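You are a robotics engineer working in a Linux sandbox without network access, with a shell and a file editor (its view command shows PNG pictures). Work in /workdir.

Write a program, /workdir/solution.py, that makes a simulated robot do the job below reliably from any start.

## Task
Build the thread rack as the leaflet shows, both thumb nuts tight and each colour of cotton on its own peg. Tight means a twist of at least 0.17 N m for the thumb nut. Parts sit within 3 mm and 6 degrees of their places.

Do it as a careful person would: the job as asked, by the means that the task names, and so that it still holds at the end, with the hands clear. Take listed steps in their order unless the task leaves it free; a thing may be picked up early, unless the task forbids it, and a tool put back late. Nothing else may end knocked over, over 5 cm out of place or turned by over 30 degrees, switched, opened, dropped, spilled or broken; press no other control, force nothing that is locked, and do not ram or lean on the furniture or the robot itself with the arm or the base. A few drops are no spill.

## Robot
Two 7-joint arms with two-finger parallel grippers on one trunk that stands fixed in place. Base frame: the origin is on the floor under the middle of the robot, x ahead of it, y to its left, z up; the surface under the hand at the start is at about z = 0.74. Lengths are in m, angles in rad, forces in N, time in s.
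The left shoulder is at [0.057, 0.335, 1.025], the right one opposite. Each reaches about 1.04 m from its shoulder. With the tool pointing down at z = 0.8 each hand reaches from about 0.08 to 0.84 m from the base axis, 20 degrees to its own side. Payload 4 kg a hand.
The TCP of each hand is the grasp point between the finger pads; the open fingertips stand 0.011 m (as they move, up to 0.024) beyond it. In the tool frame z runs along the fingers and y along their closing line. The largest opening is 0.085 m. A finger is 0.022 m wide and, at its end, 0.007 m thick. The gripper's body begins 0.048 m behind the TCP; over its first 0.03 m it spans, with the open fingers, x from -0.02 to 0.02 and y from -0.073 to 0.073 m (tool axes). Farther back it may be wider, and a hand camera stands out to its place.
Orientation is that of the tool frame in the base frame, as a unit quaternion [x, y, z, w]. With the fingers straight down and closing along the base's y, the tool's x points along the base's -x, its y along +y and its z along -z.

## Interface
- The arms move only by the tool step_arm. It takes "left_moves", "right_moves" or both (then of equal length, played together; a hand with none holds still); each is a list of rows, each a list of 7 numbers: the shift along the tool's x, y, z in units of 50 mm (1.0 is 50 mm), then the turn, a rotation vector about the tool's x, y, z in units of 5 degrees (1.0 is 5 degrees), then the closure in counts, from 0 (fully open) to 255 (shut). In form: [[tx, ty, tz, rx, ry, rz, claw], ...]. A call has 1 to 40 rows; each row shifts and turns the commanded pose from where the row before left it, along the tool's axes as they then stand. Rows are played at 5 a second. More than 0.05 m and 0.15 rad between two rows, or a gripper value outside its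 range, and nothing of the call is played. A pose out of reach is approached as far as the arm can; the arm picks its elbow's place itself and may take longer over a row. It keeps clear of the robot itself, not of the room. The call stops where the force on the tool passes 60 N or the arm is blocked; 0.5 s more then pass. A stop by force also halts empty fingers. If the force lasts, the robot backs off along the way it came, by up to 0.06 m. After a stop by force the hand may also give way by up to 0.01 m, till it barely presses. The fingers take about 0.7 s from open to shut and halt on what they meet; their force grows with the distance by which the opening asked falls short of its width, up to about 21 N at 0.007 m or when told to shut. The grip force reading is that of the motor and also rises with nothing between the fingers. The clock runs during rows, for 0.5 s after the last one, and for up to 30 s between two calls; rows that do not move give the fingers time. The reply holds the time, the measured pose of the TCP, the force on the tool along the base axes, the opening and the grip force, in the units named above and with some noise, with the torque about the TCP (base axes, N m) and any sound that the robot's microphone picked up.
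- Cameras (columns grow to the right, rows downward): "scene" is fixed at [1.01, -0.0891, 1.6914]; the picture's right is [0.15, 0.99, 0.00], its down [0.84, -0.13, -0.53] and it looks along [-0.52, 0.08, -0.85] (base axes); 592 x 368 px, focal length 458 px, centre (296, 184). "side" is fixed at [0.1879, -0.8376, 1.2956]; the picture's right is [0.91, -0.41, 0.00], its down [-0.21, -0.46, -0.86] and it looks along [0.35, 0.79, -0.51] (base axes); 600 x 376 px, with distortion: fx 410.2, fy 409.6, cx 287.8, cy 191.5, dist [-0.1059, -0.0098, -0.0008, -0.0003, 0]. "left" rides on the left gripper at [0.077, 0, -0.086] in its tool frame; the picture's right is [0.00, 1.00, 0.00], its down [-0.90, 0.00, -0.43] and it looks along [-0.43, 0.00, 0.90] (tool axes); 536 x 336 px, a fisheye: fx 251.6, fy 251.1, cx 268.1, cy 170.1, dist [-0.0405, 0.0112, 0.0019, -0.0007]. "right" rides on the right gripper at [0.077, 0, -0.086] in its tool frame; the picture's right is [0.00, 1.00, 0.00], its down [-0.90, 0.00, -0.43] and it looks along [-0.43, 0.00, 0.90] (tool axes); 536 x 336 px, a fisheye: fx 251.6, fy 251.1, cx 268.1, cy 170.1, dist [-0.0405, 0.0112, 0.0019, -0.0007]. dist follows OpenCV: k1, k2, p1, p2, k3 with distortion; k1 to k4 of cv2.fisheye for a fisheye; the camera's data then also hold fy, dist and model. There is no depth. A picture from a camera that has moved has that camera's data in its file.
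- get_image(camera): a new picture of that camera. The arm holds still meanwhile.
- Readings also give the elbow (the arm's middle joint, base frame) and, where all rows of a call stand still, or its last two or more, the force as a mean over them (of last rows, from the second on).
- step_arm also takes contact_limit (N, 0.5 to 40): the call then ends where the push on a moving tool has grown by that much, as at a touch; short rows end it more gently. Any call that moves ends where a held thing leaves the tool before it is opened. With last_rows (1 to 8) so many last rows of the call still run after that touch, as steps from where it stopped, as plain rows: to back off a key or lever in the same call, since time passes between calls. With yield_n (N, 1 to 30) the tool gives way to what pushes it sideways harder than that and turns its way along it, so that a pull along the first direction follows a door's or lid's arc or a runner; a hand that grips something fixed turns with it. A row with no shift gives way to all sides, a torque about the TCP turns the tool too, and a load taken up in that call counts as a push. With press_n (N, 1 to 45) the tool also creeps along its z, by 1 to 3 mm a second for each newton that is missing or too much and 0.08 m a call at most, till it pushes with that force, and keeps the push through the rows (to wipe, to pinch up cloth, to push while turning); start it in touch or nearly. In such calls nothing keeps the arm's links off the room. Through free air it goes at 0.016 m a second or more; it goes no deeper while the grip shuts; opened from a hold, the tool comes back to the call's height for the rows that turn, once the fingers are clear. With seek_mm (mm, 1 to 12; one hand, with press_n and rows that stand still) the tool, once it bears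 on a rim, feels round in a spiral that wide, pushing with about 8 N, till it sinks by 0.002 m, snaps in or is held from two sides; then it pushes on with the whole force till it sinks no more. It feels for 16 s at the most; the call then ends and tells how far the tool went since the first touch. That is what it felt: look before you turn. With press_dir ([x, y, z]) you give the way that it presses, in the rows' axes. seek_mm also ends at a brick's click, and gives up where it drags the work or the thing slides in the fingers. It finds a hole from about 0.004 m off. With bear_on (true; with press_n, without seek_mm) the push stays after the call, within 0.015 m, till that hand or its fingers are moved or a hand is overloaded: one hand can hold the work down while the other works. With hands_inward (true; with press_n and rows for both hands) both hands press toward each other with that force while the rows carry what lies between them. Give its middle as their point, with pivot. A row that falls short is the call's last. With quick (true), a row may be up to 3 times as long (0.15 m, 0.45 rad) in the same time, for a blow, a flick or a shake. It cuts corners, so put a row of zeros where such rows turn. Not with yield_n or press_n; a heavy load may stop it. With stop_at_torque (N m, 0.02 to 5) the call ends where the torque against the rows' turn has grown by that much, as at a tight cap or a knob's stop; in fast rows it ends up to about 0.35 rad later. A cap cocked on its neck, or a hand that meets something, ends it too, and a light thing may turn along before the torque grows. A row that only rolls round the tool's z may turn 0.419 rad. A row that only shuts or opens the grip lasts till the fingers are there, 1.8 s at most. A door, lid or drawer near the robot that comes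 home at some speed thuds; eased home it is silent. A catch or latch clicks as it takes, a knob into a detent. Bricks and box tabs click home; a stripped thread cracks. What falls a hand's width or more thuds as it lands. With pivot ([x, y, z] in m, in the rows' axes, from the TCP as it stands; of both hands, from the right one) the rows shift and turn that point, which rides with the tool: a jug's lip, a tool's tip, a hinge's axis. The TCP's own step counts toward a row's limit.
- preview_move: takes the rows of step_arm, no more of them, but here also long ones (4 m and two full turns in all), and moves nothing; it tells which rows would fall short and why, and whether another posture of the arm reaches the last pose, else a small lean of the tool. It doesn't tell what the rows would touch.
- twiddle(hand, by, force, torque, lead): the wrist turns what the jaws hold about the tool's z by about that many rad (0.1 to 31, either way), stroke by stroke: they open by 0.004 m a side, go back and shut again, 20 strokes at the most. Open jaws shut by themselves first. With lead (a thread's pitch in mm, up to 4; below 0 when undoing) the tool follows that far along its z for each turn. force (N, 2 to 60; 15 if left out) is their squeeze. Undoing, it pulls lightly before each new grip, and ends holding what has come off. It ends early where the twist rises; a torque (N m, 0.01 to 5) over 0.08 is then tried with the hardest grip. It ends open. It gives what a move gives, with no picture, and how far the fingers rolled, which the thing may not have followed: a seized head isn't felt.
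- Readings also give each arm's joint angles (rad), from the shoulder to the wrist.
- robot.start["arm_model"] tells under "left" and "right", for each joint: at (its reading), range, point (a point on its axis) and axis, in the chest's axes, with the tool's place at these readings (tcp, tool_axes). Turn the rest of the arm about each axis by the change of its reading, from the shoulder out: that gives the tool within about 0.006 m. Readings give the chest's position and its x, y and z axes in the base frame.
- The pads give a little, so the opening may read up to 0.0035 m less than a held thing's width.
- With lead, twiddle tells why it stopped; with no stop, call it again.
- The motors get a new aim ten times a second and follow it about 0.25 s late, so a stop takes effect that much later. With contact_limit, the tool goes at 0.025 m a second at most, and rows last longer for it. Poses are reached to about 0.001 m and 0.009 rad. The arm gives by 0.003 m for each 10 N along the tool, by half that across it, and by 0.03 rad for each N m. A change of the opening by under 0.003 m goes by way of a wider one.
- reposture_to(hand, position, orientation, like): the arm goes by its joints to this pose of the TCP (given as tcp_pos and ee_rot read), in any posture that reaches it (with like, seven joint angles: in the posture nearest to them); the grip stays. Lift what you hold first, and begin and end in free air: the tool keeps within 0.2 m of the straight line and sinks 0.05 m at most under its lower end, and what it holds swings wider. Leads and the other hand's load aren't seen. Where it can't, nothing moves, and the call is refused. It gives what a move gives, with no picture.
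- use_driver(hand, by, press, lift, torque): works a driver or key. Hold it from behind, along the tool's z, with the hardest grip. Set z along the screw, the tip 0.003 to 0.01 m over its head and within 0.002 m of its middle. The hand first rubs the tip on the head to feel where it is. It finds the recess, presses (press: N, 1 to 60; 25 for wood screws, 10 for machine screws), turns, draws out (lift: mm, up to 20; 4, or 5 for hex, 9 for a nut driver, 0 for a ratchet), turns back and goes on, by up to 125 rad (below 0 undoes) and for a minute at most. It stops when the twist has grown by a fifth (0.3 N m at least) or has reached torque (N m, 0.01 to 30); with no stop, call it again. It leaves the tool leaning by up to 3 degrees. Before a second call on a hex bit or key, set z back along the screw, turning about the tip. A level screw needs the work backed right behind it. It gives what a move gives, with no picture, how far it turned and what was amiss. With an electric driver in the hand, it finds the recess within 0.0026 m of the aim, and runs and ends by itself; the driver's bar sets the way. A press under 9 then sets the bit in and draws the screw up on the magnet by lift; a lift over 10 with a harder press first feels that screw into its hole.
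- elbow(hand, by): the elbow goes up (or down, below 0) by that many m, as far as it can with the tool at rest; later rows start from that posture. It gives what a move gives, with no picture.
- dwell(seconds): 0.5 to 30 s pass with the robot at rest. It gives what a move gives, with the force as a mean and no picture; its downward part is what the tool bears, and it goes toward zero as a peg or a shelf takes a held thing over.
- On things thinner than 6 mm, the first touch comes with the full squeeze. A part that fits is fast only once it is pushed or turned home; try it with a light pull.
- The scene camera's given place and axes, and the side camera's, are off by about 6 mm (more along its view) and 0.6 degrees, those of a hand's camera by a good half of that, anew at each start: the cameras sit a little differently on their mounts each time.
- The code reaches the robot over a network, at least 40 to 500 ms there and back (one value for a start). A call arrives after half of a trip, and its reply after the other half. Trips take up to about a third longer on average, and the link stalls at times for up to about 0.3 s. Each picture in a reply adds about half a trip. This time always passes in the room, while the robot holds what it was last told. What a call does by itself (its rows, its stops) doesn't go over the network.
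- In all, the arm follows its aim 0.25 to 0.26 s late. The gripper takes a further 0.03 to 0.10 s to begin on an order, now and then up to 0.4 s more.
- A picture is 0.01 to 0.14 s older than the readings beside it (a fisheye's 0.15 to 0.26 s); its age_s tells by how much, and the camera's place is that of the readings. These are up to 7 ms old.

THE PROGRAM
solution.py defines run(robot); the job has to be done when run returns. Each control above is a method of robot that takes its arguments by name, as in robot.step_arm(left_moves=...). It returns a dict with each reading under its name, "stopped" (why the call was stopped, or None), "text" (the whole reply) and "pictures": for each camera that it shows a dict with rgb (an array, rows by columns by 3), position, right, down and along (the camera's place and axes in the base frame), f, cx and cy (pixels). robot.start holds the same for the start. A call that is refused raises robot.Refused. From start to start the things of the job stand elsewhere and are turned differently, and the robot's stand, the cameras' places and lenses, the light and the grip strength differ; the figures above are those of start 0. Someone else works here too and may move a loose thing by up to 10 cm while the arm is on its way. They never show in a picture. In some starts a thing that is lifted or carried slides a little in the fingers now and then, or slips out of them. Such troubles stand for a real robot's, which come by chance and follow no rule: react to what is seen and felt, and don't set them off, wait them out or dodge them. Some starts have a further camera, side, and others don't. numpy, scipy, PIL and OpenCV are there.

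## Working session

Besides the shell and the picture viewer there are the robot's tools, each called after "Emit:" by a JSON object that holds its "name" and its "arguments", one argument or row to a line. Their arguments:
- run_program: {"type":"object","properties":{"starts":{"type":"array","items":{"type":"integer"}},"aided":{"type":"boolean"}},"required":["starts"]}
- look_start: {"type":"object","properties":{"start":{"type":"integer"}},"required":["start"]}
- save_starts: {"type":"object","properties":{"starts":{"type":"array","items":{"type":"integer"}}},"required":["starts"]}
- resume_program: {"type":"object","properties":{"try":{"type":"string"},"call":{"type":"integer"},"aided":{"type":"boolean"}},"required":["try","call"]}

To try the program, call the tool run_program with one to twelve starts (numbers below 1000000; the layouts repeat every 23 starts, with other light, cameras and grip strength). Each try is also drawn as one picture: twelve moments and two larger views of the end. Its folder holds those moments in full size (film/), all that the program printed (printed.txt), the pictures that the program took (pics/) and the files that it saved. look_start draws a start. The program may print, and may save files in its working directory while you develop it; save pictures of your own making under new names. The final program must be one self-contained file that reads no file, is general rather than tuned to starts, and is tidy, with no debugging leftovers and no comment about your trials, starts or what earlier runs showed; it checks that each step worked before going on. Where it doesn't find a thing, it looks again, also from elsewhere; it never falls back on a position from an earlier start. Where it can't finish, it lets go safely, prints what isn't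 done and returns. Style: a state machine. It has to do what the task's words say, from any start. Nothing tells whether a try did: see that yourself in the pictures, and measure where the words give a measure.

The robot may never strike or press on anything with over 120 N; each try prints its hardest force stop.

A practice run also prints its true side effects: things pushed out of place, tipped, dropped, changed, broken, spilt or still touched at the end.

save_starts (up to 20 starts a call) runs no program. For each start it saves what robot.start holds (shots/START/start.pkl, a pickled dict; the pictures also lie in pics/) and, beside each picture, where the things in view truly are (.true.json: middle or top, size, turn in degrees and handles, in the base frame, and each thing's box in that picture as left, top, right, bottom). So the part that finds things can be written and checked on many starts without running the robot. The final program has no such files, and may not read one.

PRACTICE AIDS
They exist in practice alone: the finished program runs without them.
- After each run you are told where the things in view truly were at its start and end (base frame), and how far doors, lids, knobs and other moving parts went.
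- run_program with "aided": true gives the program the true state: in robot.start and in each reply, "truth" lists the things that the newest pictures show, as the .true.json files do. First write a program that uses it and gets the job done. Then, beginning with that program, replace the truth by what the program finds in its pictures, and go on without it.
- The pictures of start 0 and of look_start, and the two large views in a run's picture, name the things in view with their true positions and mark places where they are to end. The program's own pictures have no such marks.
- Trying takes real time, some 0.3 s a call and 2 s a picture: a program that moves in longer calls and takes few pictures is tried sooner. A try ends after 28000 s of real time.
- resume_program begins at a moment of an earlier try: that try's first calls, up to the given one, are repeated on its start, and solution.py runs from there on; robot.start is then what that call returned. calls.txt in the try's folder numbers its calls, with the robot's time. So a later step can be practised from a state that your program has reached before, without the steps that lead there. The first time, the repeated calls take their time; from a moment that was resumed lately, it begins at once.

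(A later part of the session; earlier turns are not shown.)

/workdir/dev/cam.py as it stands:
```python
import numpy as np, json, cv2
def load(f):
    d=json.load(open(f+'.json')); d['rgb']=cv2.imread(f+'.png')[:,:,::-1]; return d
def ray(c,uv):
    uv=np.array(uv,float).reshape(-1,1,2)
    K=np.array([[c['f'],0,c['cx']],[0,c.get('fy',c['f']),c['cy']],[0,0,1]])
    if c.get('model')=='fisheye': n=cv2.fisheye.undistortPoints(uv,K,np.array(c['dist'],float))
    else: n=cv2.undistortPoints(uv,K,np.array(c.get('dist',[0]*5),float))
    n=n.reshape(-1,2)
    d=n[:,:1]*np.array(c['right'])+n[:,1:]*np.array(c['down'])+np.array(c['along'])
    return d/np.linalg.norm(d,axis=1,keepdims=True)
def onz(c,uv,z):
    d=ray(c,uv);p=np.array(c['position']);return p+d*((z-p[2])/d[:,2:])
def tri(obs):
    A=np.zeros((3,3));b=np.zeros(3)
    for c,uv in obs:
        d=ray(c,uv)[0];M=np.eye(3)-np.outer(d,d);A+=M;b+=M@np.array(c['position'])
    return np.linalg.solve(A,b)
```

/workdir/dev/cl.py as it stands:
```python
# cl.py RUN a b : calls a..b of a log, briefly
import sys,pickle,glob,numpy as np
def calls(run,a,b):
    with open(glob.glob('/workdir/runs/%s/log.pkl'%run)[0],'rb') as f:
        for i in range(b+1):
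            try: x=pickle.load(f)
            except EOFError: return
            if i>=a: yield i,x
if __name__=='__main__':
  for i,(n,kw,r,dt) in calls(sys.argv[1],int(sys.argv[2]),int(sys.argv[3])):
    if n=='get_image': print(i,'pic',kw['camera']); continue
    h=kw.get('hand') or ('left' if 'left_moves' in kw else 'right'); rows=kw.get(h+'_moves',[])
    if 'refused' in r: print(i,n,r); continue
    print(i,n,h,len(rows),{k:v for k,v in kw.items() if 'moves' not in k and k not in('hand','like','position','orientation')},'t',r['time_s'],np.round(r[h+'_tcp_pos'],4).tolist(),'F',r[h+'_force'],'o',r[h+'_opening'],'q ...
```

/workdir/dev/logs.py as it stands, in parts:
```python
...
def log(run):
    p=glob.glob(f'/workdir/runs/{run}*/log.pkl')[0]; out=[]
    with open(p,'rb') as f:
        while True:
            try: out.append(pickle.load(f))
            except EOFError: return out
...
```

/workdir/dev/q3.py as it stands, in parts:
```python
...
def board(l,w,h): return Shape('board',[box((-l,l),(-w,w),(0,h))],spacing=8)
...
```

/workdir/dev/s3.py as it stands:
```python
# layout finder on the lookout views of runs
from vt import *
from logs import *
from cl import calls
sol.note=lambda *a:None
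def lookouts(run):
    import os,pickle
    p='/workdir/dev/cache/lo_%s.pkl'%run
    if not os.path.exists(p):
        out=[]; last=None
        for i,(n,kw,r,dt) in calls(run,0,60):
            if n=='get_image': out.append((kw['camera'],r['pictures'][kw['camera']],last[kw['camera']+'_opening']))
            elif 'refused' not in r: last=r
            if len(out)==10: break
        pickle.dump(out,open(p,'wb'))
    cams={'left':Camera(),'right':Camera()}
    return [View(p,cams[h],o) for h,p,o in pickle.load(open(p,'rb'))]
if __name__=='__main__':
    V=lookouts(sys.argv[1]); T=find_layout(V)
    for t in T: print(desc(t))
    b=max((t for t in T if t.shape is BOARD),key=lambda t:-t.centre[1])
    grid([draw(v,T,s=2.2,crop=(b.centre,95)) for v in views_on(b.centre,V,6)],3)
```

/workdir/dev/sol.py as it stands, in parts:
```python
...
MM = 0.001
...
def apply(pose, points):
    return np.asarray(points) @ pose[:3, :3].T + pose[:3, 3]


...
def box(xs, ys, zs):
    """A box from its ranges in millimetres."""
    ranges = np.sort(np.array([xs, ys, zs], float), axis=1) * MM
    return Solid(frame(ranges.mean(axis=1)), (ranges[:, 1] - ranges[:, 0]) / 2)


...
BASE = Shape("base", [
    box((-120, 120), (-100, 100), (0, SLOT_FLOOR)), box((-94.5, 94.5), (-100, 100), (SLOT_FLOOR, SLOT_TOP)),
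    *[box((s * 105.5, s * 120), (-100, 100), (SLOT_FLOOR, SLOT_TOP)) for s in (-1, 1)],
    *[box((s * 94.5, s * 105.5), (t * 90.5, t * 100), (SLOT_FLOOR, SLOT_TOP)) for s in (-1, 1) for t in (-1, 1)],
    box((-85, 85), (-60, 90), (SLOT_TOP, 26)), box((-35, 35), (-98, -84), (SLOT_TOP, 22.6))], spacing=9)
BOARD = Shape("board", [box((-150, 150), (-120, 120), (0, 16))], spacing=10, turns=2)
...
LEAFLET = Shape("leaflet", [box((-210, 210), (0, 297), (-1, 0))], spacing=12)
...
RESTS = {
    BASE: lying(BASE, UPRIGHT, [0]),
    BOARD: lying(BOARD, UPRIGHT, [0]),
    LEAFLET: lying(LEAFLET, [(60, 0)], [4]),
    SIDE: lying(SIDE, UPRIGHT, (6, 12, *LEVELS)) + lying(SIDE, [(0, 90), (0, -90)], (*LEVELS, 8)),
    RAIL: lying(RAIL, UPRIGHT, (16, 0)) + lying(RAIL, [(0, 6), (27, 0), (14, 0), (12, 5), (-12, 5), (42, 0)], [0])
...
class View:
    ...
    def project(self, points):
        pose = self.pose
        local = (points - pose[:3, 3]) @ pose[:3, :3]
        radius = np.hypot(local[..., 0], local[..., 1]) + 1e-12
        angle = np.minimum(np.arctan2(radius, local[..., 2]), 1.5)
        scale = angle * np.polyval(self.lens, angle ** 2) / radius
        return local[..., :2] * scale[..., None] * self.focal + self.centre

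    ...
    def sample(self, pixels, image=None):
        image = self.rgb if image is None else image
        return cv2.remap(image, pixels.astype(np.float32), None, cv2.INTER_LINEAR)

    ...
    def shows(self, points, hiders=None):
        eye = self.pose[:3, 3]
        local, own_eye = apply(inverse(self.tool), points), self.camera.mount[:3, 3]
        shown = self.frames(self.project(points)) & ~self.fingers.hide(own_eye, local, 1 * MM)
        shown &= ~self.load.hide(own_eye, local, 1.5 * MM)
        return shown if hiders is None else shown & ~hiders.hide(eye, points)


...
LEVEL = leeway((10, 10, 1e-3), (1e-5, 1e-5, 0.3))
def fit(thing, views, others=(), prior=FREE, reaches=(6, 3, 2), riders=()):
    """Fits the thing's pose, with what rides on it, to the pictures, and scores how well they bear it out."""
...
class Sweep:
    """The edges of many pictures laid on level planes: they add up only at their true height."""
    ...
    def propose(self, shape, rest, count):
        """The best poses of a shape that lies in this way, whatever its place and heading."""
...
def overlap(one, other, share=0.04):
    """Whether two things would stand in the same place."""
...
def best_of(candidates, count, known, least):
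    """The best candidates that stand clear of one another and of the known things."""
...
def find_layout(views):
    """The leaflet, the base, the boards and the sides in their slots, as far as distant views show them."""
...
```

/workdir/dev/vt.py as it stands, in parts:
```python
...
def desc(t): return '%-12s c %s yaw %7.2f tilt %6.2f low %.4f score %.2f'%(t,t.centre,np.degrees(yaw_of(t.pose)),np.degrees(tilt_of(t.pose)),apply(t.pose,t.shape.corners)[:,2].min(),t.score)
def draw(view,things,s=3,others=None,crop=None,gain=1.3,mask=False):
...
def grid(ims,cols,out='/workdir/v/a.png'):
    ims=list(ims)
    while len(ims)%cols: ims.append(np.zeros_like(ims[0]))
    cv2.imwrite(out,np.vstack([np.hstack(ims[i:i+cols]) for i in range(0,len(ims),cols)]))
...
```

```bash
cd /workdir && grep -v "refit\|astray\|  hold\|hold " runs/022_start57/notes.txt | cut -c1-230 | head -120; cat runs/022_start57/printed.txt
```

```text
   0.0 c0 p0 == unfold base cpu 1
   3.1 c2 p0 afresh left [-0.6  0.4 -1.4  1.4  0.4  1.7  2.4]
  10.8 c3 p0 afresh right [-0.2  0.5 -1.1  1.   0.5  1.8  2.5]
  18.8 c4 p0 == look_round base cpu 1
  51.4 c26 p10 == survey base cpu 7
 186.1 c115 p54 confirm side 0.65 0.65 773 [ 0.  -0.2  0.  -0.  -0.   0.1]
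 186.1 c115 p54 found side 1 [(0.31, [848, -186, 761], 89)]
 186.1 c115 p54 found rail 3 [(0.32, [758, -147, 773], 88)]
 186.1 c115 p54 found tie bar 1 [(0.81, [491, 216, 761], 0)]
 186.1 c115 p54 found reel 12 [(0.79, [498, 140, 776], 0), (0.75, [452, 99, 776], 0), (0.73, [517, 83, 776], 0), (0.73, [258, 188, 760], 0), (0.73, [737, 138, 760], 0), (0.73, [339, 210, 776], 0), (0.72, [389, 179, 776], 0), (0.67
 186.1 c115 p54 tumbled [(np.float64(0.89), 748, 180), (np.float64(0.89), 748, 180), (np.float64(0.91), 749, 177)] [350.  297.9 742.3]
 186.1 c115 p54 tumbled [(0.32, 748, 0), (0.32, 748, 0), (0.63, 763, 1)] [479.2 350.5 763.3]
 186.1 c115 p54 tumbled [(0.32, 748, 0), (0.32, 748, 0), (0.63, 763, 1)] [479.1 350.1 763.6]
 186.1 c115 p54 tumbled [(0.32, 748, 0), (0.32, 748, 0), (0.63, 763, 1)] [479.2 350.1 763.8]
 186.1 c115 p54 tumbled [(0.29, 748, 0), (0.33, 748, 0), (0.55, 765, 33)] [478.9 350.1 770.4]
 186.1 c115 p54 tumbled [(0.32, 748, 0), (0.33, 748, 0), (0.64, 763, 2)] [478.4 349.1 764.7]
 186.1 c115 p54 tumbled [(0.3, 748, 0), (0.33, 748, 0), (0.55, 764, 33)] [479.9 348.5 769.3]
 186.1 c115 p54 tumbled [(0.32, 748, 0), (0.33, 748, 0), (0.64, 763, 0)] [477.7 351.4 761.4]
 186.1 c115 p54 tumbled [(0.3, 748, 0), (0.33, 748, 0), (0.65, 763, 0)] [478.9 351.6 764.8]
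 186.1 c115 p54 found thumb nut 2 [(0.69, [349, 297, 748], 180)]
 186.1 c115 p54 == look_closer base cpu 75
 313.9 c189 p90 confirm side 0.69 0.69 697 [-0.1 -0.1 -0.  -0.  -0.  -0.1]
 313.9 c189 p90 confirm side 0.35 0.35 822 [-0.   0.7 -0.  -0.  -0.  -0.2]
 313.9 c189 p90 confirm tie bar 0.89 0.89 571 [-0.5 -0.2  0.   0.   0.  -0. ]
 313.9 c189 p90 confirm reel 0.76 0.76 348 [-0.2 -0.   0.   0.  -0.  -0. ]
 313.9 c189 p90 confirm reel 0.71 0.71 410 [-0.5 -0.1  0.   0.  -0.  -0. ]
 313.9 c189 p90 confirm reel 0.68 0.68 390 [-0.3  0.3  0.   0.   0.  -0. ]
 313.9 c189 p90 confirm reel 0.73 0.74 373 [-0.1  0.4  0.   0.  -0.  -0. ]
 313.9 c189 p90 confirm reel 0.66 0.66 384 [-0.  -0.4  0.   0.  -0.  -0. ]
 313.9 c189 p90 confirm reel 0.70 0.70 368 [-0.1  0.2  0.   0.  -0.  -0. ]
 313.9 c189 p90 confirm reel 0.73 0.73 389 [-0.2  0.   0.   0.   0.   0. ]
 313.9 c189 p90 confirm reel 0.67 0.67 386 [-0.4 -0.3  0.   0.   0.   0. ]
 313.9 c189 p90 confirm reel 0.72 0.72 380 [-0.1 -0.1  0.   0.  -0.  -0. ]
 313.9 c189 p90 confirm reel 0.71 0.71 352 [-0.6  0.2  0.   0.  -0.   0. ]
 313.9 c189 p90 confirm reel 0.66 0.66 321 [-0.3  0.2  0.   0.   0.   0. ]
 313.9 c189 p90 confirm thumb nut 0.67 0.67 370 [-0.9 -0.6  0.  -0.  -0.  -0. ]
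 313.9 c189 p90 found rail 3 [(0.53, [763, -345, 769], 4)]
 313.9 c189 p90 found reel 1 [(0.39, [1251, -211, 759], 61)]
 313.9 c189 p90 tumbled [(0.24, 748, 0), (0.25, 748, 0), (0.33, 739, 13)] [469.8 365.2 738.9]
 313.9 c189 p90 tumbled [(0.36, 748, 0), (0.37, 748, 0), (0.6, 764, 3)] [479.  349.7 764.7]
 313.9 c189 p90 tumbled [(np.float64(0.86), 748, 180), (np.float64(0.87), 748, 180), (np.float64(0.91), 750, 179)] [348.3 295.2 756.9]
 313.9 c189 p90 tumbled [(0.37, 748, 0), (0.37, 748, 0), (0.61, 764, 3)] [478.9 349.7 764.8]
 313.9 c189 p90 tumbled [(0.36, 748, 0), (0.37, 748, 0), (0.62, 764, 4)] [479.2 348.  769.3]
 313.9 c189 p90 tumbled [(0.37, 748, 0), (0.37, 748, 0), (0.6, 764, 6)] [478.4 349.5 772.6]
 313.9 c189 p90 tumbled [(0.37, 748, 0), (0.37, 748, 0), (0.62, 764, 4)] [480.  347.9 770.8]
 313.9 c189 p90 tumbled [(0.37, 748, 0), (0.37, 748, 0), (0.61, 764, 3)] [477.9 352.4 763.1]
 313.9 c189 p90 tumbled [(0.37, 748, 0), (0.37, 748, 0), (0.61, 764, 4)] [479.6 351.3 765.6]
 313.9 c189 p90 found thumb nut 1 []
 313.9 c189 p90 == choose base cpu 119
 313.9 c189 p90 == plan left side cpu 119
 313.9 c189 p90 plan left side right 5.60 pitch 75.31 grip [ 13.8  78.  138.7] from [ 956.1 -145.4  836.4] stop [628.8 -38.8 766. ]
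 313.9 c189 p90 == pick left side cpu 123
 348.6 c192 p91 confirm side 0.38 0.37 76 [-0.2 -0.5 -0.   0.   0.  -0. ]
 352.9 c194 p91 down None [-0.3 -0.1  1.2 -0.  -0.1 -0.3] [-0.6 -0.2 -0.1]
 354.0 c195 p91 shut 24.10 [ 0.1 -0.   0.1]
 356.3 c197 p92 == stop_over left side cpu 124
 364.4 c200 p93 lower [ 0.2 -0.1 -0.1  0.1 -0.   0. ] [-0.1  0.2 -0.8] [-6. -4. -2.]
 368.9 c204 p94 confirm side 0.10 0.17 85 [10.7  3.   0.  -0.   0.  -8.3]
 368.9 c204 p94 TROUBLE the side is not where it was
 368.9 c204 p94 == search_near left side cpu 124
 368.9 c204 p94 afresh right [-0.6  1.3 -1.3  2.2 -0.2 -1.   1.3]
 397.9 c220 p101 found side 1 [(0.74, [663, -16, 784], 81)]
 397.9 c220 p101 found rail 2 []
 397.9 c220 p101 found thumb nut 1 []
 397.9 c220 p101 == search_all left side cpu 139
 476.7 c284 p133 confirm side 0.73 0.73 386 [ 0.1 -0.2 -0.   0.   0.  -0. ]
 476.7 c284 p133 found rail 2 []
 476.7 c284 p133 tumbled [(0.3, 748, 0), (0.31, 748, 0), (0.55, 761, 6)] [479.8 349.4 762. ]
 476.7 c284 p133 tumbled [(0.3, 748, 0), (0.31, 748, 0), (0.55, 761, 6)] [479.9 349.5 762. ]
 476.7 c284 p133 tumbled [(0.31, 748, 0), (0.32, 748, 0), (0.58, 762, 7)] [482.8 348.6 753.9]
 476.7 c284 p133 tumbled [(0.3, 748, 0), (0.31, 748, 0), (0.55, 761, 6)] [480.  348.2 766.3]
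 476.7 c284 p133 tumbled [(np.float64(0.82), 748, 180), (np.float64(0.83), 748, 180), (np.float64(0.82), 748, 175)] [348.7 297.3 748.9]
 476.7 c284 p133 tumbled [(0.3, 748, 0), (0.31, 748, 0), (0.54, 761, 6)] [479.  348.1 768.9]
 476.7 c284 p133 tumbled [(0.3, 748, 0), (0.31, 748, 0), (0.55, 761, 6)] [479.2 347.8 765. ]
 476.7 c284 p133 tumbled [(0.3, 748, 0), (0.31, 748, 0), (0.55, 761, 6)] [479.9 348.  767.8]
 476.7 c284 p133 tumbled [(0.3, 748, 0), (0.3, 748, 0), (0.56, 761, 5)] [481.2 351.1 763.5]
 476.7 c284 p133 found thumb nut 1 []
 476.7 c284 p133 == choose left side cpu 179
 476.7 c284 p133 == plan left side cpu 179
 476.7 c284 p133 plan left side right 5.52 pitch 23.26 grip [ 13.8  78.  131.3] from [663.7 -16.5 784.6] stop [641.2 -17.4 766. ]
 476.7 c284 p133 == pick left side cpu 184
 512.0 c287 p134 confirm side 0.61 0.61 72 [-0.5 -0.2 -0.  -0.   0.  -0. ]
 514.9 c288 p134 down None [ 0.3 -0.7  0.9  0.2 -0.1  0.2] [ 0.2  0.  -0.3]
 516.0 c289 p134 shut 24.40 [ 0.1 -0.1  0.1]
 518.2 c291 p135 == stop_over left side cpu 184
 526.0 c294 p136 lower [-0.3  0.5  8.9  0.1  0.   0.1] [-0.3 -0.5 -1.2] [ 6. -1.  2.]
 530.6 c298 p137 confirm side 0.29 0.33 50 [ 0.4  0.5  0.  -0.  -0.   0.6]
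 530.6 c298 p137 == plan left side cpu 184
 530.6 c298 p137 plan left side right 1.24 pitch 15.00 grip [ 0.  23.2 82.4] from [641.5 -16.9 856.5] stop None
 530.6 c298 p137 == pick left side cpu 184
 530.6 c298 p137 afresh right [-0.6  2.1 -1.8  1.6 -0.1  0.2  2.2]
 550.6 c303 p138 confirm side 0.49 0.54 154 [ 1.8  1.6  0.  -0.   0.  -0.9]
 555.4 c305 p138 down None [ 1.   2.3 -1.9 -0.3  0.1 -0.2] [ 0.4 -0.4 -0.2]
 556.6 c306 p138   homed [-0.4  1.  -1.   0.3  0.1  0.2] [ 0.4  0.9 -0.1]
 557.9 c307 p138 shut 10.00 [-0.1 -0.   0. ]
 560.2 c309 p139 == place left side cpu 184
 567.4 c312 p140 locate 0.45 231 [ 1.   0.2  0.  -0.   0.   0.2]
 569.5 c314 p141 locate 0.47 435 [-0.2 -0.1  0.  -0.   0.   0. ]
 574.8 c317 p142 locate 0.47 400 [-0.2 -0.5 -0.  -0.   0.  -0.3]
 574.8 c317 p142 PECK left side 0 [ 0. -3.] -> [-0.3 -3.2  4.5  0.2 -3.  13.2] free [-0.5  0.8 -1.3]
 578.6 c320 p143 locate 0.46 383 [-0.1 -0.  -0.  -0.   0.  -0.1]
 578.6 c320 p143 PECK left side 1 [0.  0.5] -> [-0.7 -0.4  4.   0.1 -0.4  4.6] free [-0.4  0.1 -1.2]
 581.0 c322 p144 locate 0.44 371 [-0.4  0.4 -0.  -0.  -0.  -0.2]
 581.0 c322 p144 HOME left side [-0.7 -0.8  0.1  0.6 -0.8  0.5] [-0.8 -0.6  3.6]
 581.0 c322 p144 == check left side cpu 185
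 586.4 c326 p145 locate 0.46 243 [ 0.3 -0.3  0.   0.   0.   0.2]
 586.4 c326 p145 == choose left side cpu 185
 586.4 c326 p145 == plan right side cpu 185
 586.4 c326 p145 plan right side right 11.83 pitch 15.01 grip [ 23.5  78.  128.7] from [ 848.2 -185.6  761. ] stop [641.2 -17.4 766. ]
 586.4 c326 p145 == pick right side cpu 187
 592.5 c329 p146 confirm side 0.25 0.25 76 [-0.2 -0.2  0.  -0.   0.   0.2]
 592.5 c329 p146 TROUBLE the side is not where it was
 592.5 c329 p146 == search_near right side cpu 187
 612.1 c343 p153 found side 1 []
 612.1 c343 p153 found rail 2 [(0.76, [859, -215, 775], 0), (0.75, [806, -253, 775], 0)]
 612.1 c343 p153 found thumb nut 1 []
 612.1 c343 p153 == search_all right side cpu 196
 692.9 c407 p185 found side 1 [(0.75, [716, 11, 771], 90)]
 692.9 c407 p185 tumbled [(0.3, 748, 0), (0.33, 748, 0), (0.58, 762, 6)] [479.9 349.8 762.8]
 692.9 c407 p185 tumbled [(0.3, 748, 0), (0.32, 748, 0), (0.58, 762, 6)] [479.7 349.7 763.1]
left side: the side is not where it was
right side: the side is not where it was
top rail: the rail could not be grasped
top rail: no top rail is in sight
top rail: no top rail is in sight
top rail: the rail could not be grasped
top rail: no way was found to carry the top rail
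top rail: no way was found to carry the top rail
top rail: no way was found to carry the top rail
top rail: no way was found to carry the top rail
top rail: no way was found to carry the top rail
Not done, or not in place: top rail, white reel, grey reel, brown reel, black reel, green reel, teal reel, blue reel, purple reel, red reel, orange reel, yellow reel, pink reel, tie bar, left thumb nut, right thumb nut
```

```bash
cd /workdir/dev && cat vt.py logs.py | head -80; python3 s3.py 022_start57 | cut -c1-200
```

```text
import sys,glob,json,time,re; sys.path.insert(0,'/workdir/dev'); sys.path.insert(0,'/workdir')
from sol import *
import sol
from cam import load
from truth import things as true_things
np.set_printoptions(precision=4,suppress=True,linewidth=200)
def from_truth(t):
    n=t['name']; sh=BASE if 'base' in n else SIDE if 'side' in n else BAR if 'bar' in n else REEL
    p=level_frame([*t['centre'][:2],t['foot_top_z'][0]],np.radians(t['yaw']))
    return Thing(sh,p,colour=n.split()[0] if sh is REEL else '')
def desc(t): return '%-12s c %s yaw %7.2f tilt %6.2f low %.4f score %.2f'%(t,t.centre,np.degrees(yaw_of(t.pose)),np.degrees(tilt_of(t.pose)),apply(t.pose,t.shape.corners)[:,2].min(),t.score)
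def draw(view,things,s=3,others=None,crop=None,gain=1.3,mask=False):
    im=np.clip(view.rgb[...,::-1]*float(gain),0,255).astype(np.uint8)
    if mask: im[view.free==0]=im[view.free==0]//2+np.uint8([60,0,0])
    im=cv2.resize(im,None,fx=s,fy=s,interpolation=cv2.INTER_CUBIC)
    for t in things:
        for tr in traces_of(t,[view],things if others is None else others,2):
            for p,q in zip((tr.pixels+0.5)*s-0.5,np.max(tr.strength*np.exp(-.5*(tr.offsets/.8)**2),axis=1)):
                cv2.circle(im,(int(p[0]*16),int(p[1]*16)),int(16*max(1,s/3)),(0,255,0) if q>0.4 else (0,0,255),-1,cv2.LINE_AA,4)
    if crop is not None:
        c,r=crop; uv=(view.project(np.array(c))+0.5)*s; r=int(r*s); im=cv2.getRectSubPix(im,(2*r,2*r),tuple(float(x) for x in uv))
    return im
def grid(ims,cols,out='/workdir/v/a.png'):
    ims=list(ims)
    while len(ims)%cols: ims.append(np.zeros_like(ims[0]))
    cv2.imwrite(out,np.vstack([np.hstack(ims[i:i+cols]) for i in range(0,len(ims),cols)]))
def edge_report(pairs,others,minn=8):
    from collections import defaultdict
    D=defaultdict(list)
    for t,views in pairs:
      for tr in traces_of(t,views,others,4):
        loc=apply(inverse(t.pose),tr.points)/MM; pull=tr.pull@t.pose[:3,:3]*MM
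        k=np.argmax(tr.strength*np.exp(-.5*(tr.offsets/2.5)**2),1); i=np.arange(len(k)); off=tr.offsets[i,k]; st=tr.strength[i,k]
        E=t.shape.edges
        for p,g,o,s in zip(loc,pull,off,st):
            j=np.argmin(np.linalg.norm(E[:,:3]/MM-p,axis=1))
            if s<0.4 or np.linalg.norm(E[j,:3]/MM-p)>0.01: continue
            ax=np.argmax(np.abs(E[j,3:6]))
            if abs(E[j,3+ax])<0.9999: continue
            D[tuple('*' if a==ax else round(float(p[a]),1) for a in range(3))].append((*g,o))
    for key in sorted(D,key=str):
        A=np.array(D[key])
        if len(A)<minn: continue
        w=np.ones(len(A))
        for it in range(8):
            x=np.linalg.solve((A[:,:3].T*w)@A[:,:3]+np.eye(3)*0.3,(A[:,:3].T*w)@A[:,3]); r=A[:,3]-A[:,:3]@x; w=1/(1+(r/0.5)**2)
        print(key,len(A),x.round(2),round(float(np.median(abs(r))),2))
SHAPES={s.name:s for s in (SLOTTED,PINS,BASE,BOARD,LEAFLET,SIDE,RAIL,BAR,REEL,NUT)}
def cached(s):
    import pickle
    c,V,F=pickle.load(open(f'/workdir/dev/cache/{s}.pkl','rb')); return c,V,[Thing(SHAPES[n],p) for n,p in F]
def ortho(V,pose,xs,ys,pitch=0.001,power=12):
    a=np.arange(*xs,pitch); b=np.arange(*ys,pitch)[::-1]; A,B=np.meshgrid(a,b); P=apply(pose,np.dstack([A,B,0*A])); tot=0; W=0
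    for v in V:
        uv=v.project(P); e=v.pose[:3,3]; d=np.linalg.norm(P-e,axis=-1); w=(np.abs((e-pose[:3,3])@pose[:3,2])/d*0.3/d)**power*v.sample(uv,v.free)
        tot=tot+w[...,None]*v.sample(uv); W=W+w
    return np.clip(1.25*tot/(W[...,None]+1e-30),0,255).astype(np.uint8)[...,::-1].copy()
def cached_all(s):
    import pickle
    c,V,_=cached(s); K=[Thing(SHAPES[n],p) for n,p in pickle.load(open(f'/workdir/dev/cache/{s}_all.pkl','rb'))]; tt=true_things(s)
    for t in K:
        if t.shape is REEL:
            x=min(tt,key=lambda x:np.linalg.norm(np.array(x['centre'])-t.centre)); t.colour=x['name'].split()[0] if np.linalg.norm(np.array(x['centre'])-t.centre)<.01 else 'none'
    return c,V,K
def round_report(pairs,minn=10):
    from collections import defaultdict
    D=defaultdict(list)
    for t,views,others in pairs:
      sh=t.shape; rods=[(s.pose[0,3]/MM,s.pose[1,3]/MM) for s in sh.solids if s.round]+([(-100,0),(100,0)] if sh in (RAIL,BAR) else [])
      for tr in traces_of(t,views,others,3):
        loc=apply(inverse(t.pose),tr.points)/MM; pull=tr.pull@t.pose[:3,:3]*MM
        k=np.argmax(tr.strength*np.exp(-.5*(tr.offsets/1.5)**2),1); i=np.arange(len(k)); off=tr.offsets[i,k]; st=tr.strength[i,k]
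        for p,g,o,s in zip(loc,pull,off,st):
            c=min(rods,key=lambda c:np.hypot(p[0]-c[0],p[1]-c[1])); d=np.r_[p[:2]-c,0]; r=np.linalg.norm(d)
            if s<0.5 or r>(14 if sh.turns==24 else 4): continue
            rim=np.linalg.norm(sh.edges[:,:3]/MM-p,axis=1).min()<0.01
            D[(round(c[0],1),round(c[1],1),round(2*r,1),round(p[2],1) if rim else -1)].append((2*0.5*g@d/r,g[0],g[1],g[2],o))
    for key in sorted(D):
        A=np.array(D[key])
        if len(A)<minn: continue
leaflet      c [0.8868 0.1903 0.8765] yaw  -35.07 tilt  59.64 low 0.7475 score 0.65
base         c [ 0.6041 -0.0531  0.753 ] yaw   49.13 tilt   0.00 low 0.7400 score 0.52
board        c [0.3931 0.1176 0.748 ] yaw   44.99 tilt   0.00 low 0.7400 score 0.42
board        c [ 0.9142 -0.1759  0.748 ] yaw   35.72 tilt   0.00 low 0.7400 score 0.41
side         c [ 0.959  -0.1431  0.8365] yaw -148.58 tilt   0.00 low 0.7460 score 0.36
```

```bash
cd /workdir/dev && cat > s5.py <<'E'
from s3 import *
V=lookouts(sys.argv[1]); T=find_layout(V)
for t in T: print(desc(t))
grid([draw(v,T,s=1.2) for v in V[1:5]+V[6:10]][:8],2)
E
python3 s5.py 022_start57 | cut -c1-200
```

```text
leaflet      c [0.8868 0.1903 0.8765] yaw  -35.07 tilt  59.64 low 0.7475 score 0.65
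base         c [ 0.6041 -0.0531  0.753 ] yaw   49.13 tilt   0.00 low 0.7400 score 0.52
board        c [0.3931 0.1176 0.748 ] yaw   44.99 tilt   0.00 low 0.7400 score 0.42
board        c [ 0.9142 -0.1759  0.748 ] yaw   35.72 tilt   0.00 low 0.7400 score 0.41
side         c [ 0.959  -0.1431  0.8365] yaw -148.58 tilt   0.00 low 0.7460 score 0.36
```

View /workdir/v/a.png

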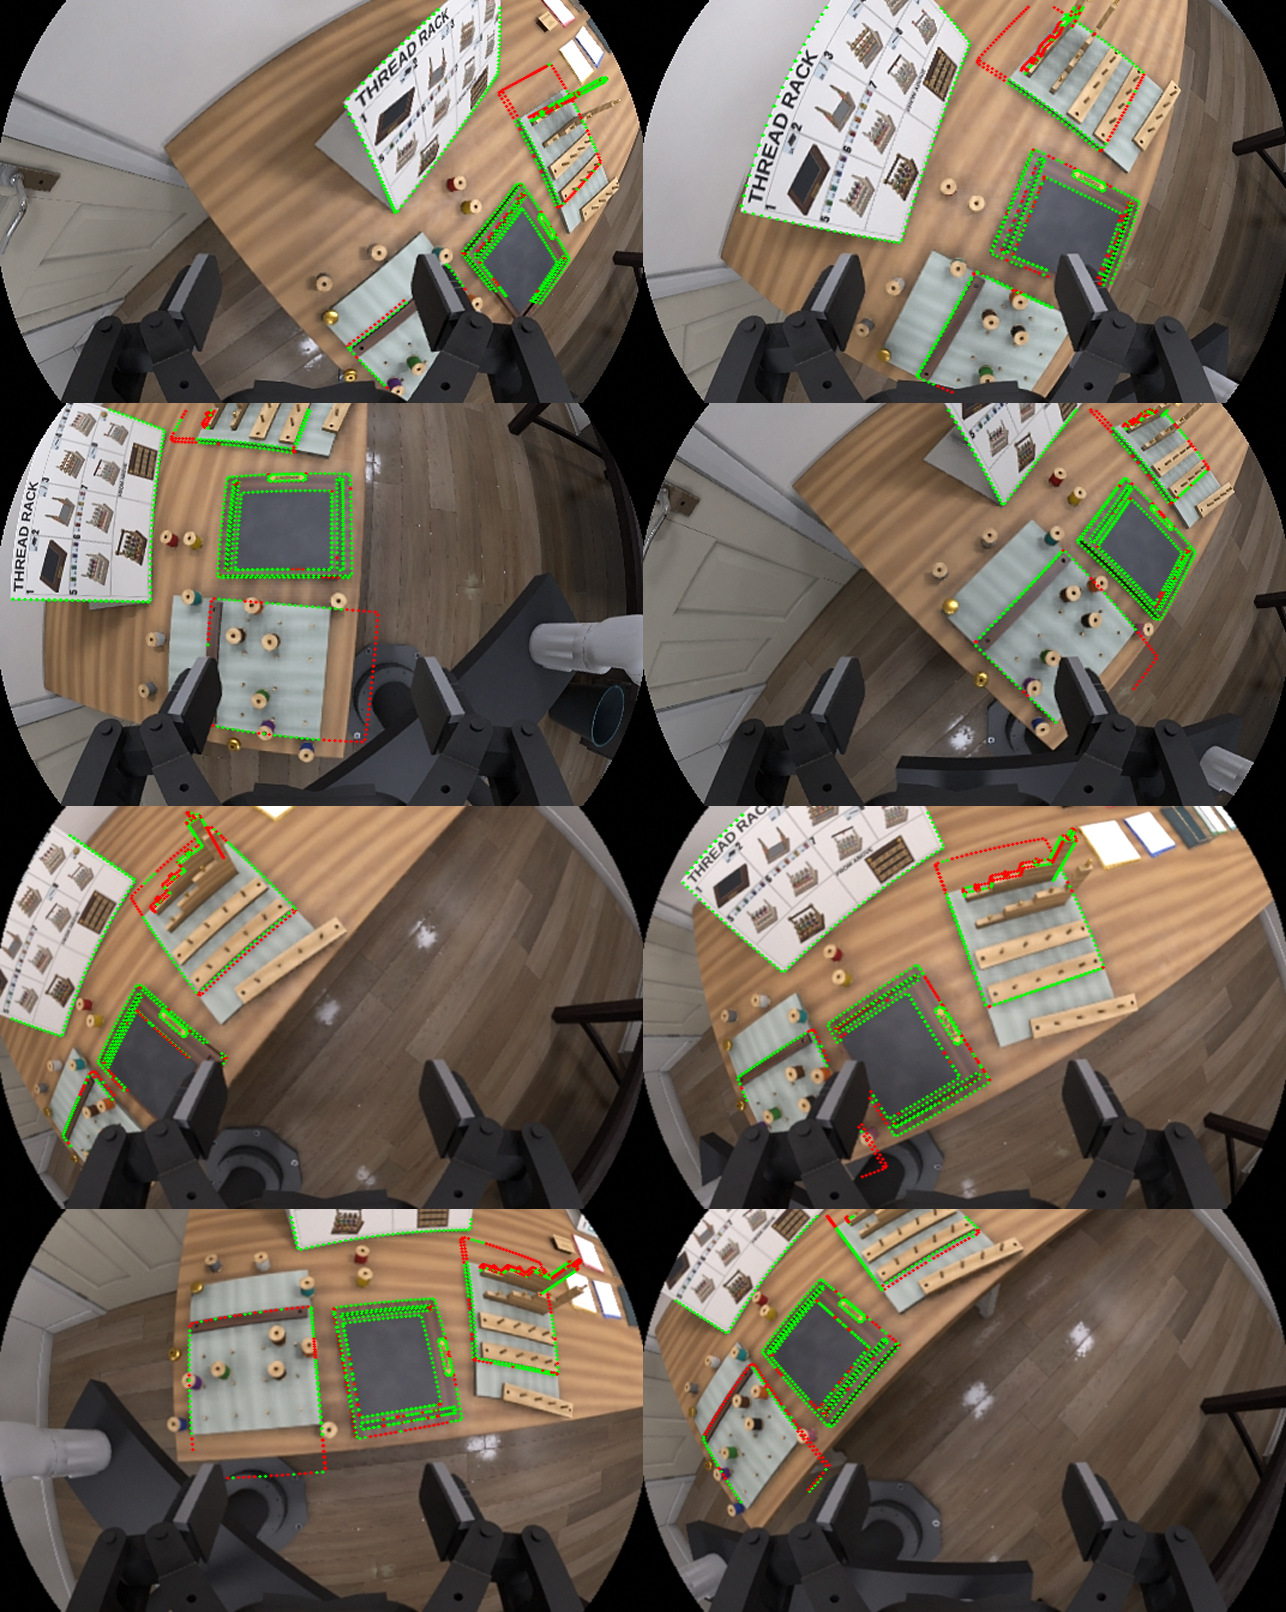

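```bash
cd /workdir/dev && cat > s6.py <<'E'
from s3 import *
RING=lambda m:np.array([[x*(150+m),y*(120+m),16] for t in np.linspace(-.9,.9,10) for x,y in ((t,1),(t,-1),(1,t),(-1,t))])*MM
def ring_colours(board,ring,views):
    P=apply(board.pose,ring); out=np.full((len(views),len(P),3),np.nan)
    for i,v in enumerate(views):
        ok=v.shows(P)
        c=np.log(v.sample(v.project(P)[None])[0]+8.0)
        out[i,ok]=c[ok]
    return out
def margin_score(board,views):
    ins,outs=(ring_colours(board,RING(m),views) for m in (-12,12))
    sc=[]
    for a,b in zip(ins,outs):
        ok=np.isfinite(a[:,0])&np.isfinite(b[:,0])
        if ok.sum()<12: continue
        ch=lambda c:np.c_[c.mean(1)/0.3,(c[:,0]-c[:,1])/0.1,(c[:,2]-c[:,1])/0.1]
        a,b=ch(a[ok]),ch(b[ok]); m=np.median(a,axis=0)
        like=lambda c:np.exp(-0.5*np.sum((c-m)**2,1))
        sc+=list(like(a)-like(b))
    return np.mean(sc) if sc else 0
if __name__=='__main__':
  for run in sys.argv[1:]:
    V=lookouts(run)
    sweep=Sweep(V, box((120, 1150), (-1000, 1000), (0, 1)), 4 * MM); found=[]
    for shape, count in ((LEAFLET, 1), (BASE, 1)):
        candidates = [fit(thing, V, found, LEVEL, (6, 4, 3)) for thing in sweep.propose(shape, RESTS[shape][0], 5 * count)]
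        found += best_of(candidates, count, found, 0.38)
    print(run)
    for i,t in enumerate(sweep.propose(BOARD,RESTS[BOARD][0],30)):
        if any(overlap(t,o) for o in found): continue
        fit(t,V,found,LEVEL,(6,4,3)); print(i,desc(t),'%.2f'%margin_score(t,V))
E
python3 s6.py 022_start57 022_start85 | cut -c1-200
```

```text
022_start57
0 board        c [0.4506 0.1781 0.748 ] yaw   45.32 tilt   0.00 low 0.7400 score 0.41 0.73
1 board        c [0.4214 0.1042 0.748 ] yaw  134.87 tilt   0.00 low 0.7400 score 0.37 0.11
2 board        c [0.4369 0.1195 0.748 ] yaw  134.59 tilt   0.00 low 0.7400 score 0.39 0.32
3 board        c [ 0.8388 -0.2277  0.748 ] yaw   35.83 tilt   0.00 low 0.7400 score 0.41 0.09
4 board        c [0.3939 0.1207 0.748 ] yaw   45.10 tilt   0.00 low 0.7400 score 0.42 0.21
6 board        c [0.3785 0.1476 0.748 ] yaw  135.11 tilt   0.00 low 0.7400 score 0.34 0.15
7 board        c [ 0.9168 -0.1713  0.748 ] yaw   35.73 tilt   0.00 low 0.7400 score 0.41 0.12
8 board        c [0.422 0.209 0.748] yaw   43.59 tilt   0.00 low 0.7400 score 0.21 0.27
9 board        c [0.3785 0.1049 0.748 ] yaw   45.25 tilt   0.00 low 0.7400 score 0.38 0.54
10 board        c [ 0.7948 -0.2595  0.748 ] yaw   35.90 tilt   0.00 low 0.7400 score 0.35 0.03
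11 board        c [0.4276 0.1546 0.748 ] yaw   45.09 tilt   0.00 low 0.7400 score 0.29 0.32
13 board        c [0.3938 0.1634 0.748 ] yaw  135.30 tilt   0.00 low 0.7400 score 0.34 0.06
14 board        c [0.5759 0.3647 0.748 ] yaw   44.82 tilt   0.00 low 0.7400 score 0.22 0.17
15 board        c [0.4854 0.1463 0.748 ] yaw   46.83 tilt   0.00 low 0.7400 score 0.23 0.33
17 board        c [ 0.7896 -0.2206  0.748 ] yaw  128.56 tilt   0.00 low 0.7400 score 0.25 -0.04
18 board        c [0.5608 0.348  0.748 ] yaw   44.95 tilt   0.00 low 0.7400 score 0.22 0.23
19 board        c [ 0.8306 -0.2715  0.748 ] yaw  126.18 tilt   0.00 low 0.7400 score 0.34 -0.02
22 board        c [ 0.9433 -0.152   0.748 ] yaw   35.85 tilt   0.00 low 0.7400 score 0.34 0.14
24 board        c [ 0.97   -0.1324  0.748 ] yaw   36.06 tilt   0.00 low 0.7400 score 0.38 0.21
25 board        c [0.5844 0.3379 0.748 ] yaw   55.01 tilt   0.00 low 0.7400 score 0.24 -0.02
26 board        c [0.6361 0.4232 0.748 ] yaw   46.40 tilt   0.00 low 0.7400 score 0.22 0.33
27 board        c [0.4966 0.1813 0.748 ] yaw  135.06 tilt   0.00 low 0.7400 score 0.25 0.18
28 board        c [ 0.7534 -0.2897  0.748 ] yaw   36.07 tilt   0.00 low 0.7400 score 0.31 0.10
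022_start85
0 board        c [0.4925 0.2822 0.748 ] yaw   45.32 tilt   0.00 low 0.7400 score 0.53 0.77
1 board        c [ 0.9176 -0.1307  0.748 ] yaw   38.85 tilt   0.00 low 0.7400 score 0.55 0.01
2 board        c [0.456  0.2453 0.748 ] yaw   45.10 tilt   0.00 low 0.7400 score 0.39 0.45
5 board        c [ 0.9846 -0.0769  0.748 ] yaw   38.76 tilt   0.00 low 0.7400 score 0.57 0.18
7 board        c [ 0.8649 -0.173   0.748 ] yaw   38.83 tilt   0.00 low 0.7400 score 0.39 0.06
8 board        c [0.4495 0.2822 0.748 ] yaw  135.28 tilt   0.00 low 0.7400 score 0.31 0.36
15 board        c [0.4651 0.3094 0.748 ] yaw   45.10 tilt   0.00 low 0.7400 score 0.27 0.34
17 board        c [ 0.9802 -0.1191  0.748 ] yaw  128.71 tilt   0.00 low 0.7400 score 0.51 0.13
18 board        c [0.4921 0.3252 0.748 ] yaw  135.23 tilt   0.00 low 0.7400 score 0.28 0.37
20 board        c [ 1.0107 -0.0558  0.748 ] yaw   38.88 tilt   0.00 low 0.7400 score 0.48 0.47
21 board        c [ 1.0356 -0.0359  0.748 ] yaw   38.75 tilt   0.00 low 0.7400 score 0.56 0.19
22 board        c [0.4566 0.2022 0.748 ] yaw  134.96 tilt   0.00 low 0.7400 score 0.32 0.08
23 board        c [ 0.9414 -0.1502  0.748 ] yaw  129.33 tilt   0.00 low 0.7400 score 0.43 0.33
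24 board        c [0.413  0.2459 0.748 ] yaw  134.89 tilt   0.00 low 0.7400 score 0.28 -0.03
25 board        c [ 0.9132 -0.1732  0.748 ] yaw  129.52 tilt   0.00 low 0.7400 score 0.43 -0.03
27 board        c [ 0.8661 -0.1174  0.748 ] yaw  134.36 tilt   0.00 low 0.7400 score 0.33 -0.02
28 board        c [0.6878 0.5185 0.748 ] yaw   46.32 tilt   0.00 low 0.7400 score 0.27 0.33
29 board        c [0.5526 0.3434 0.748 ] yaw   45.63 tilt   0.00 low 0.7400 score 0.29 0.01
```

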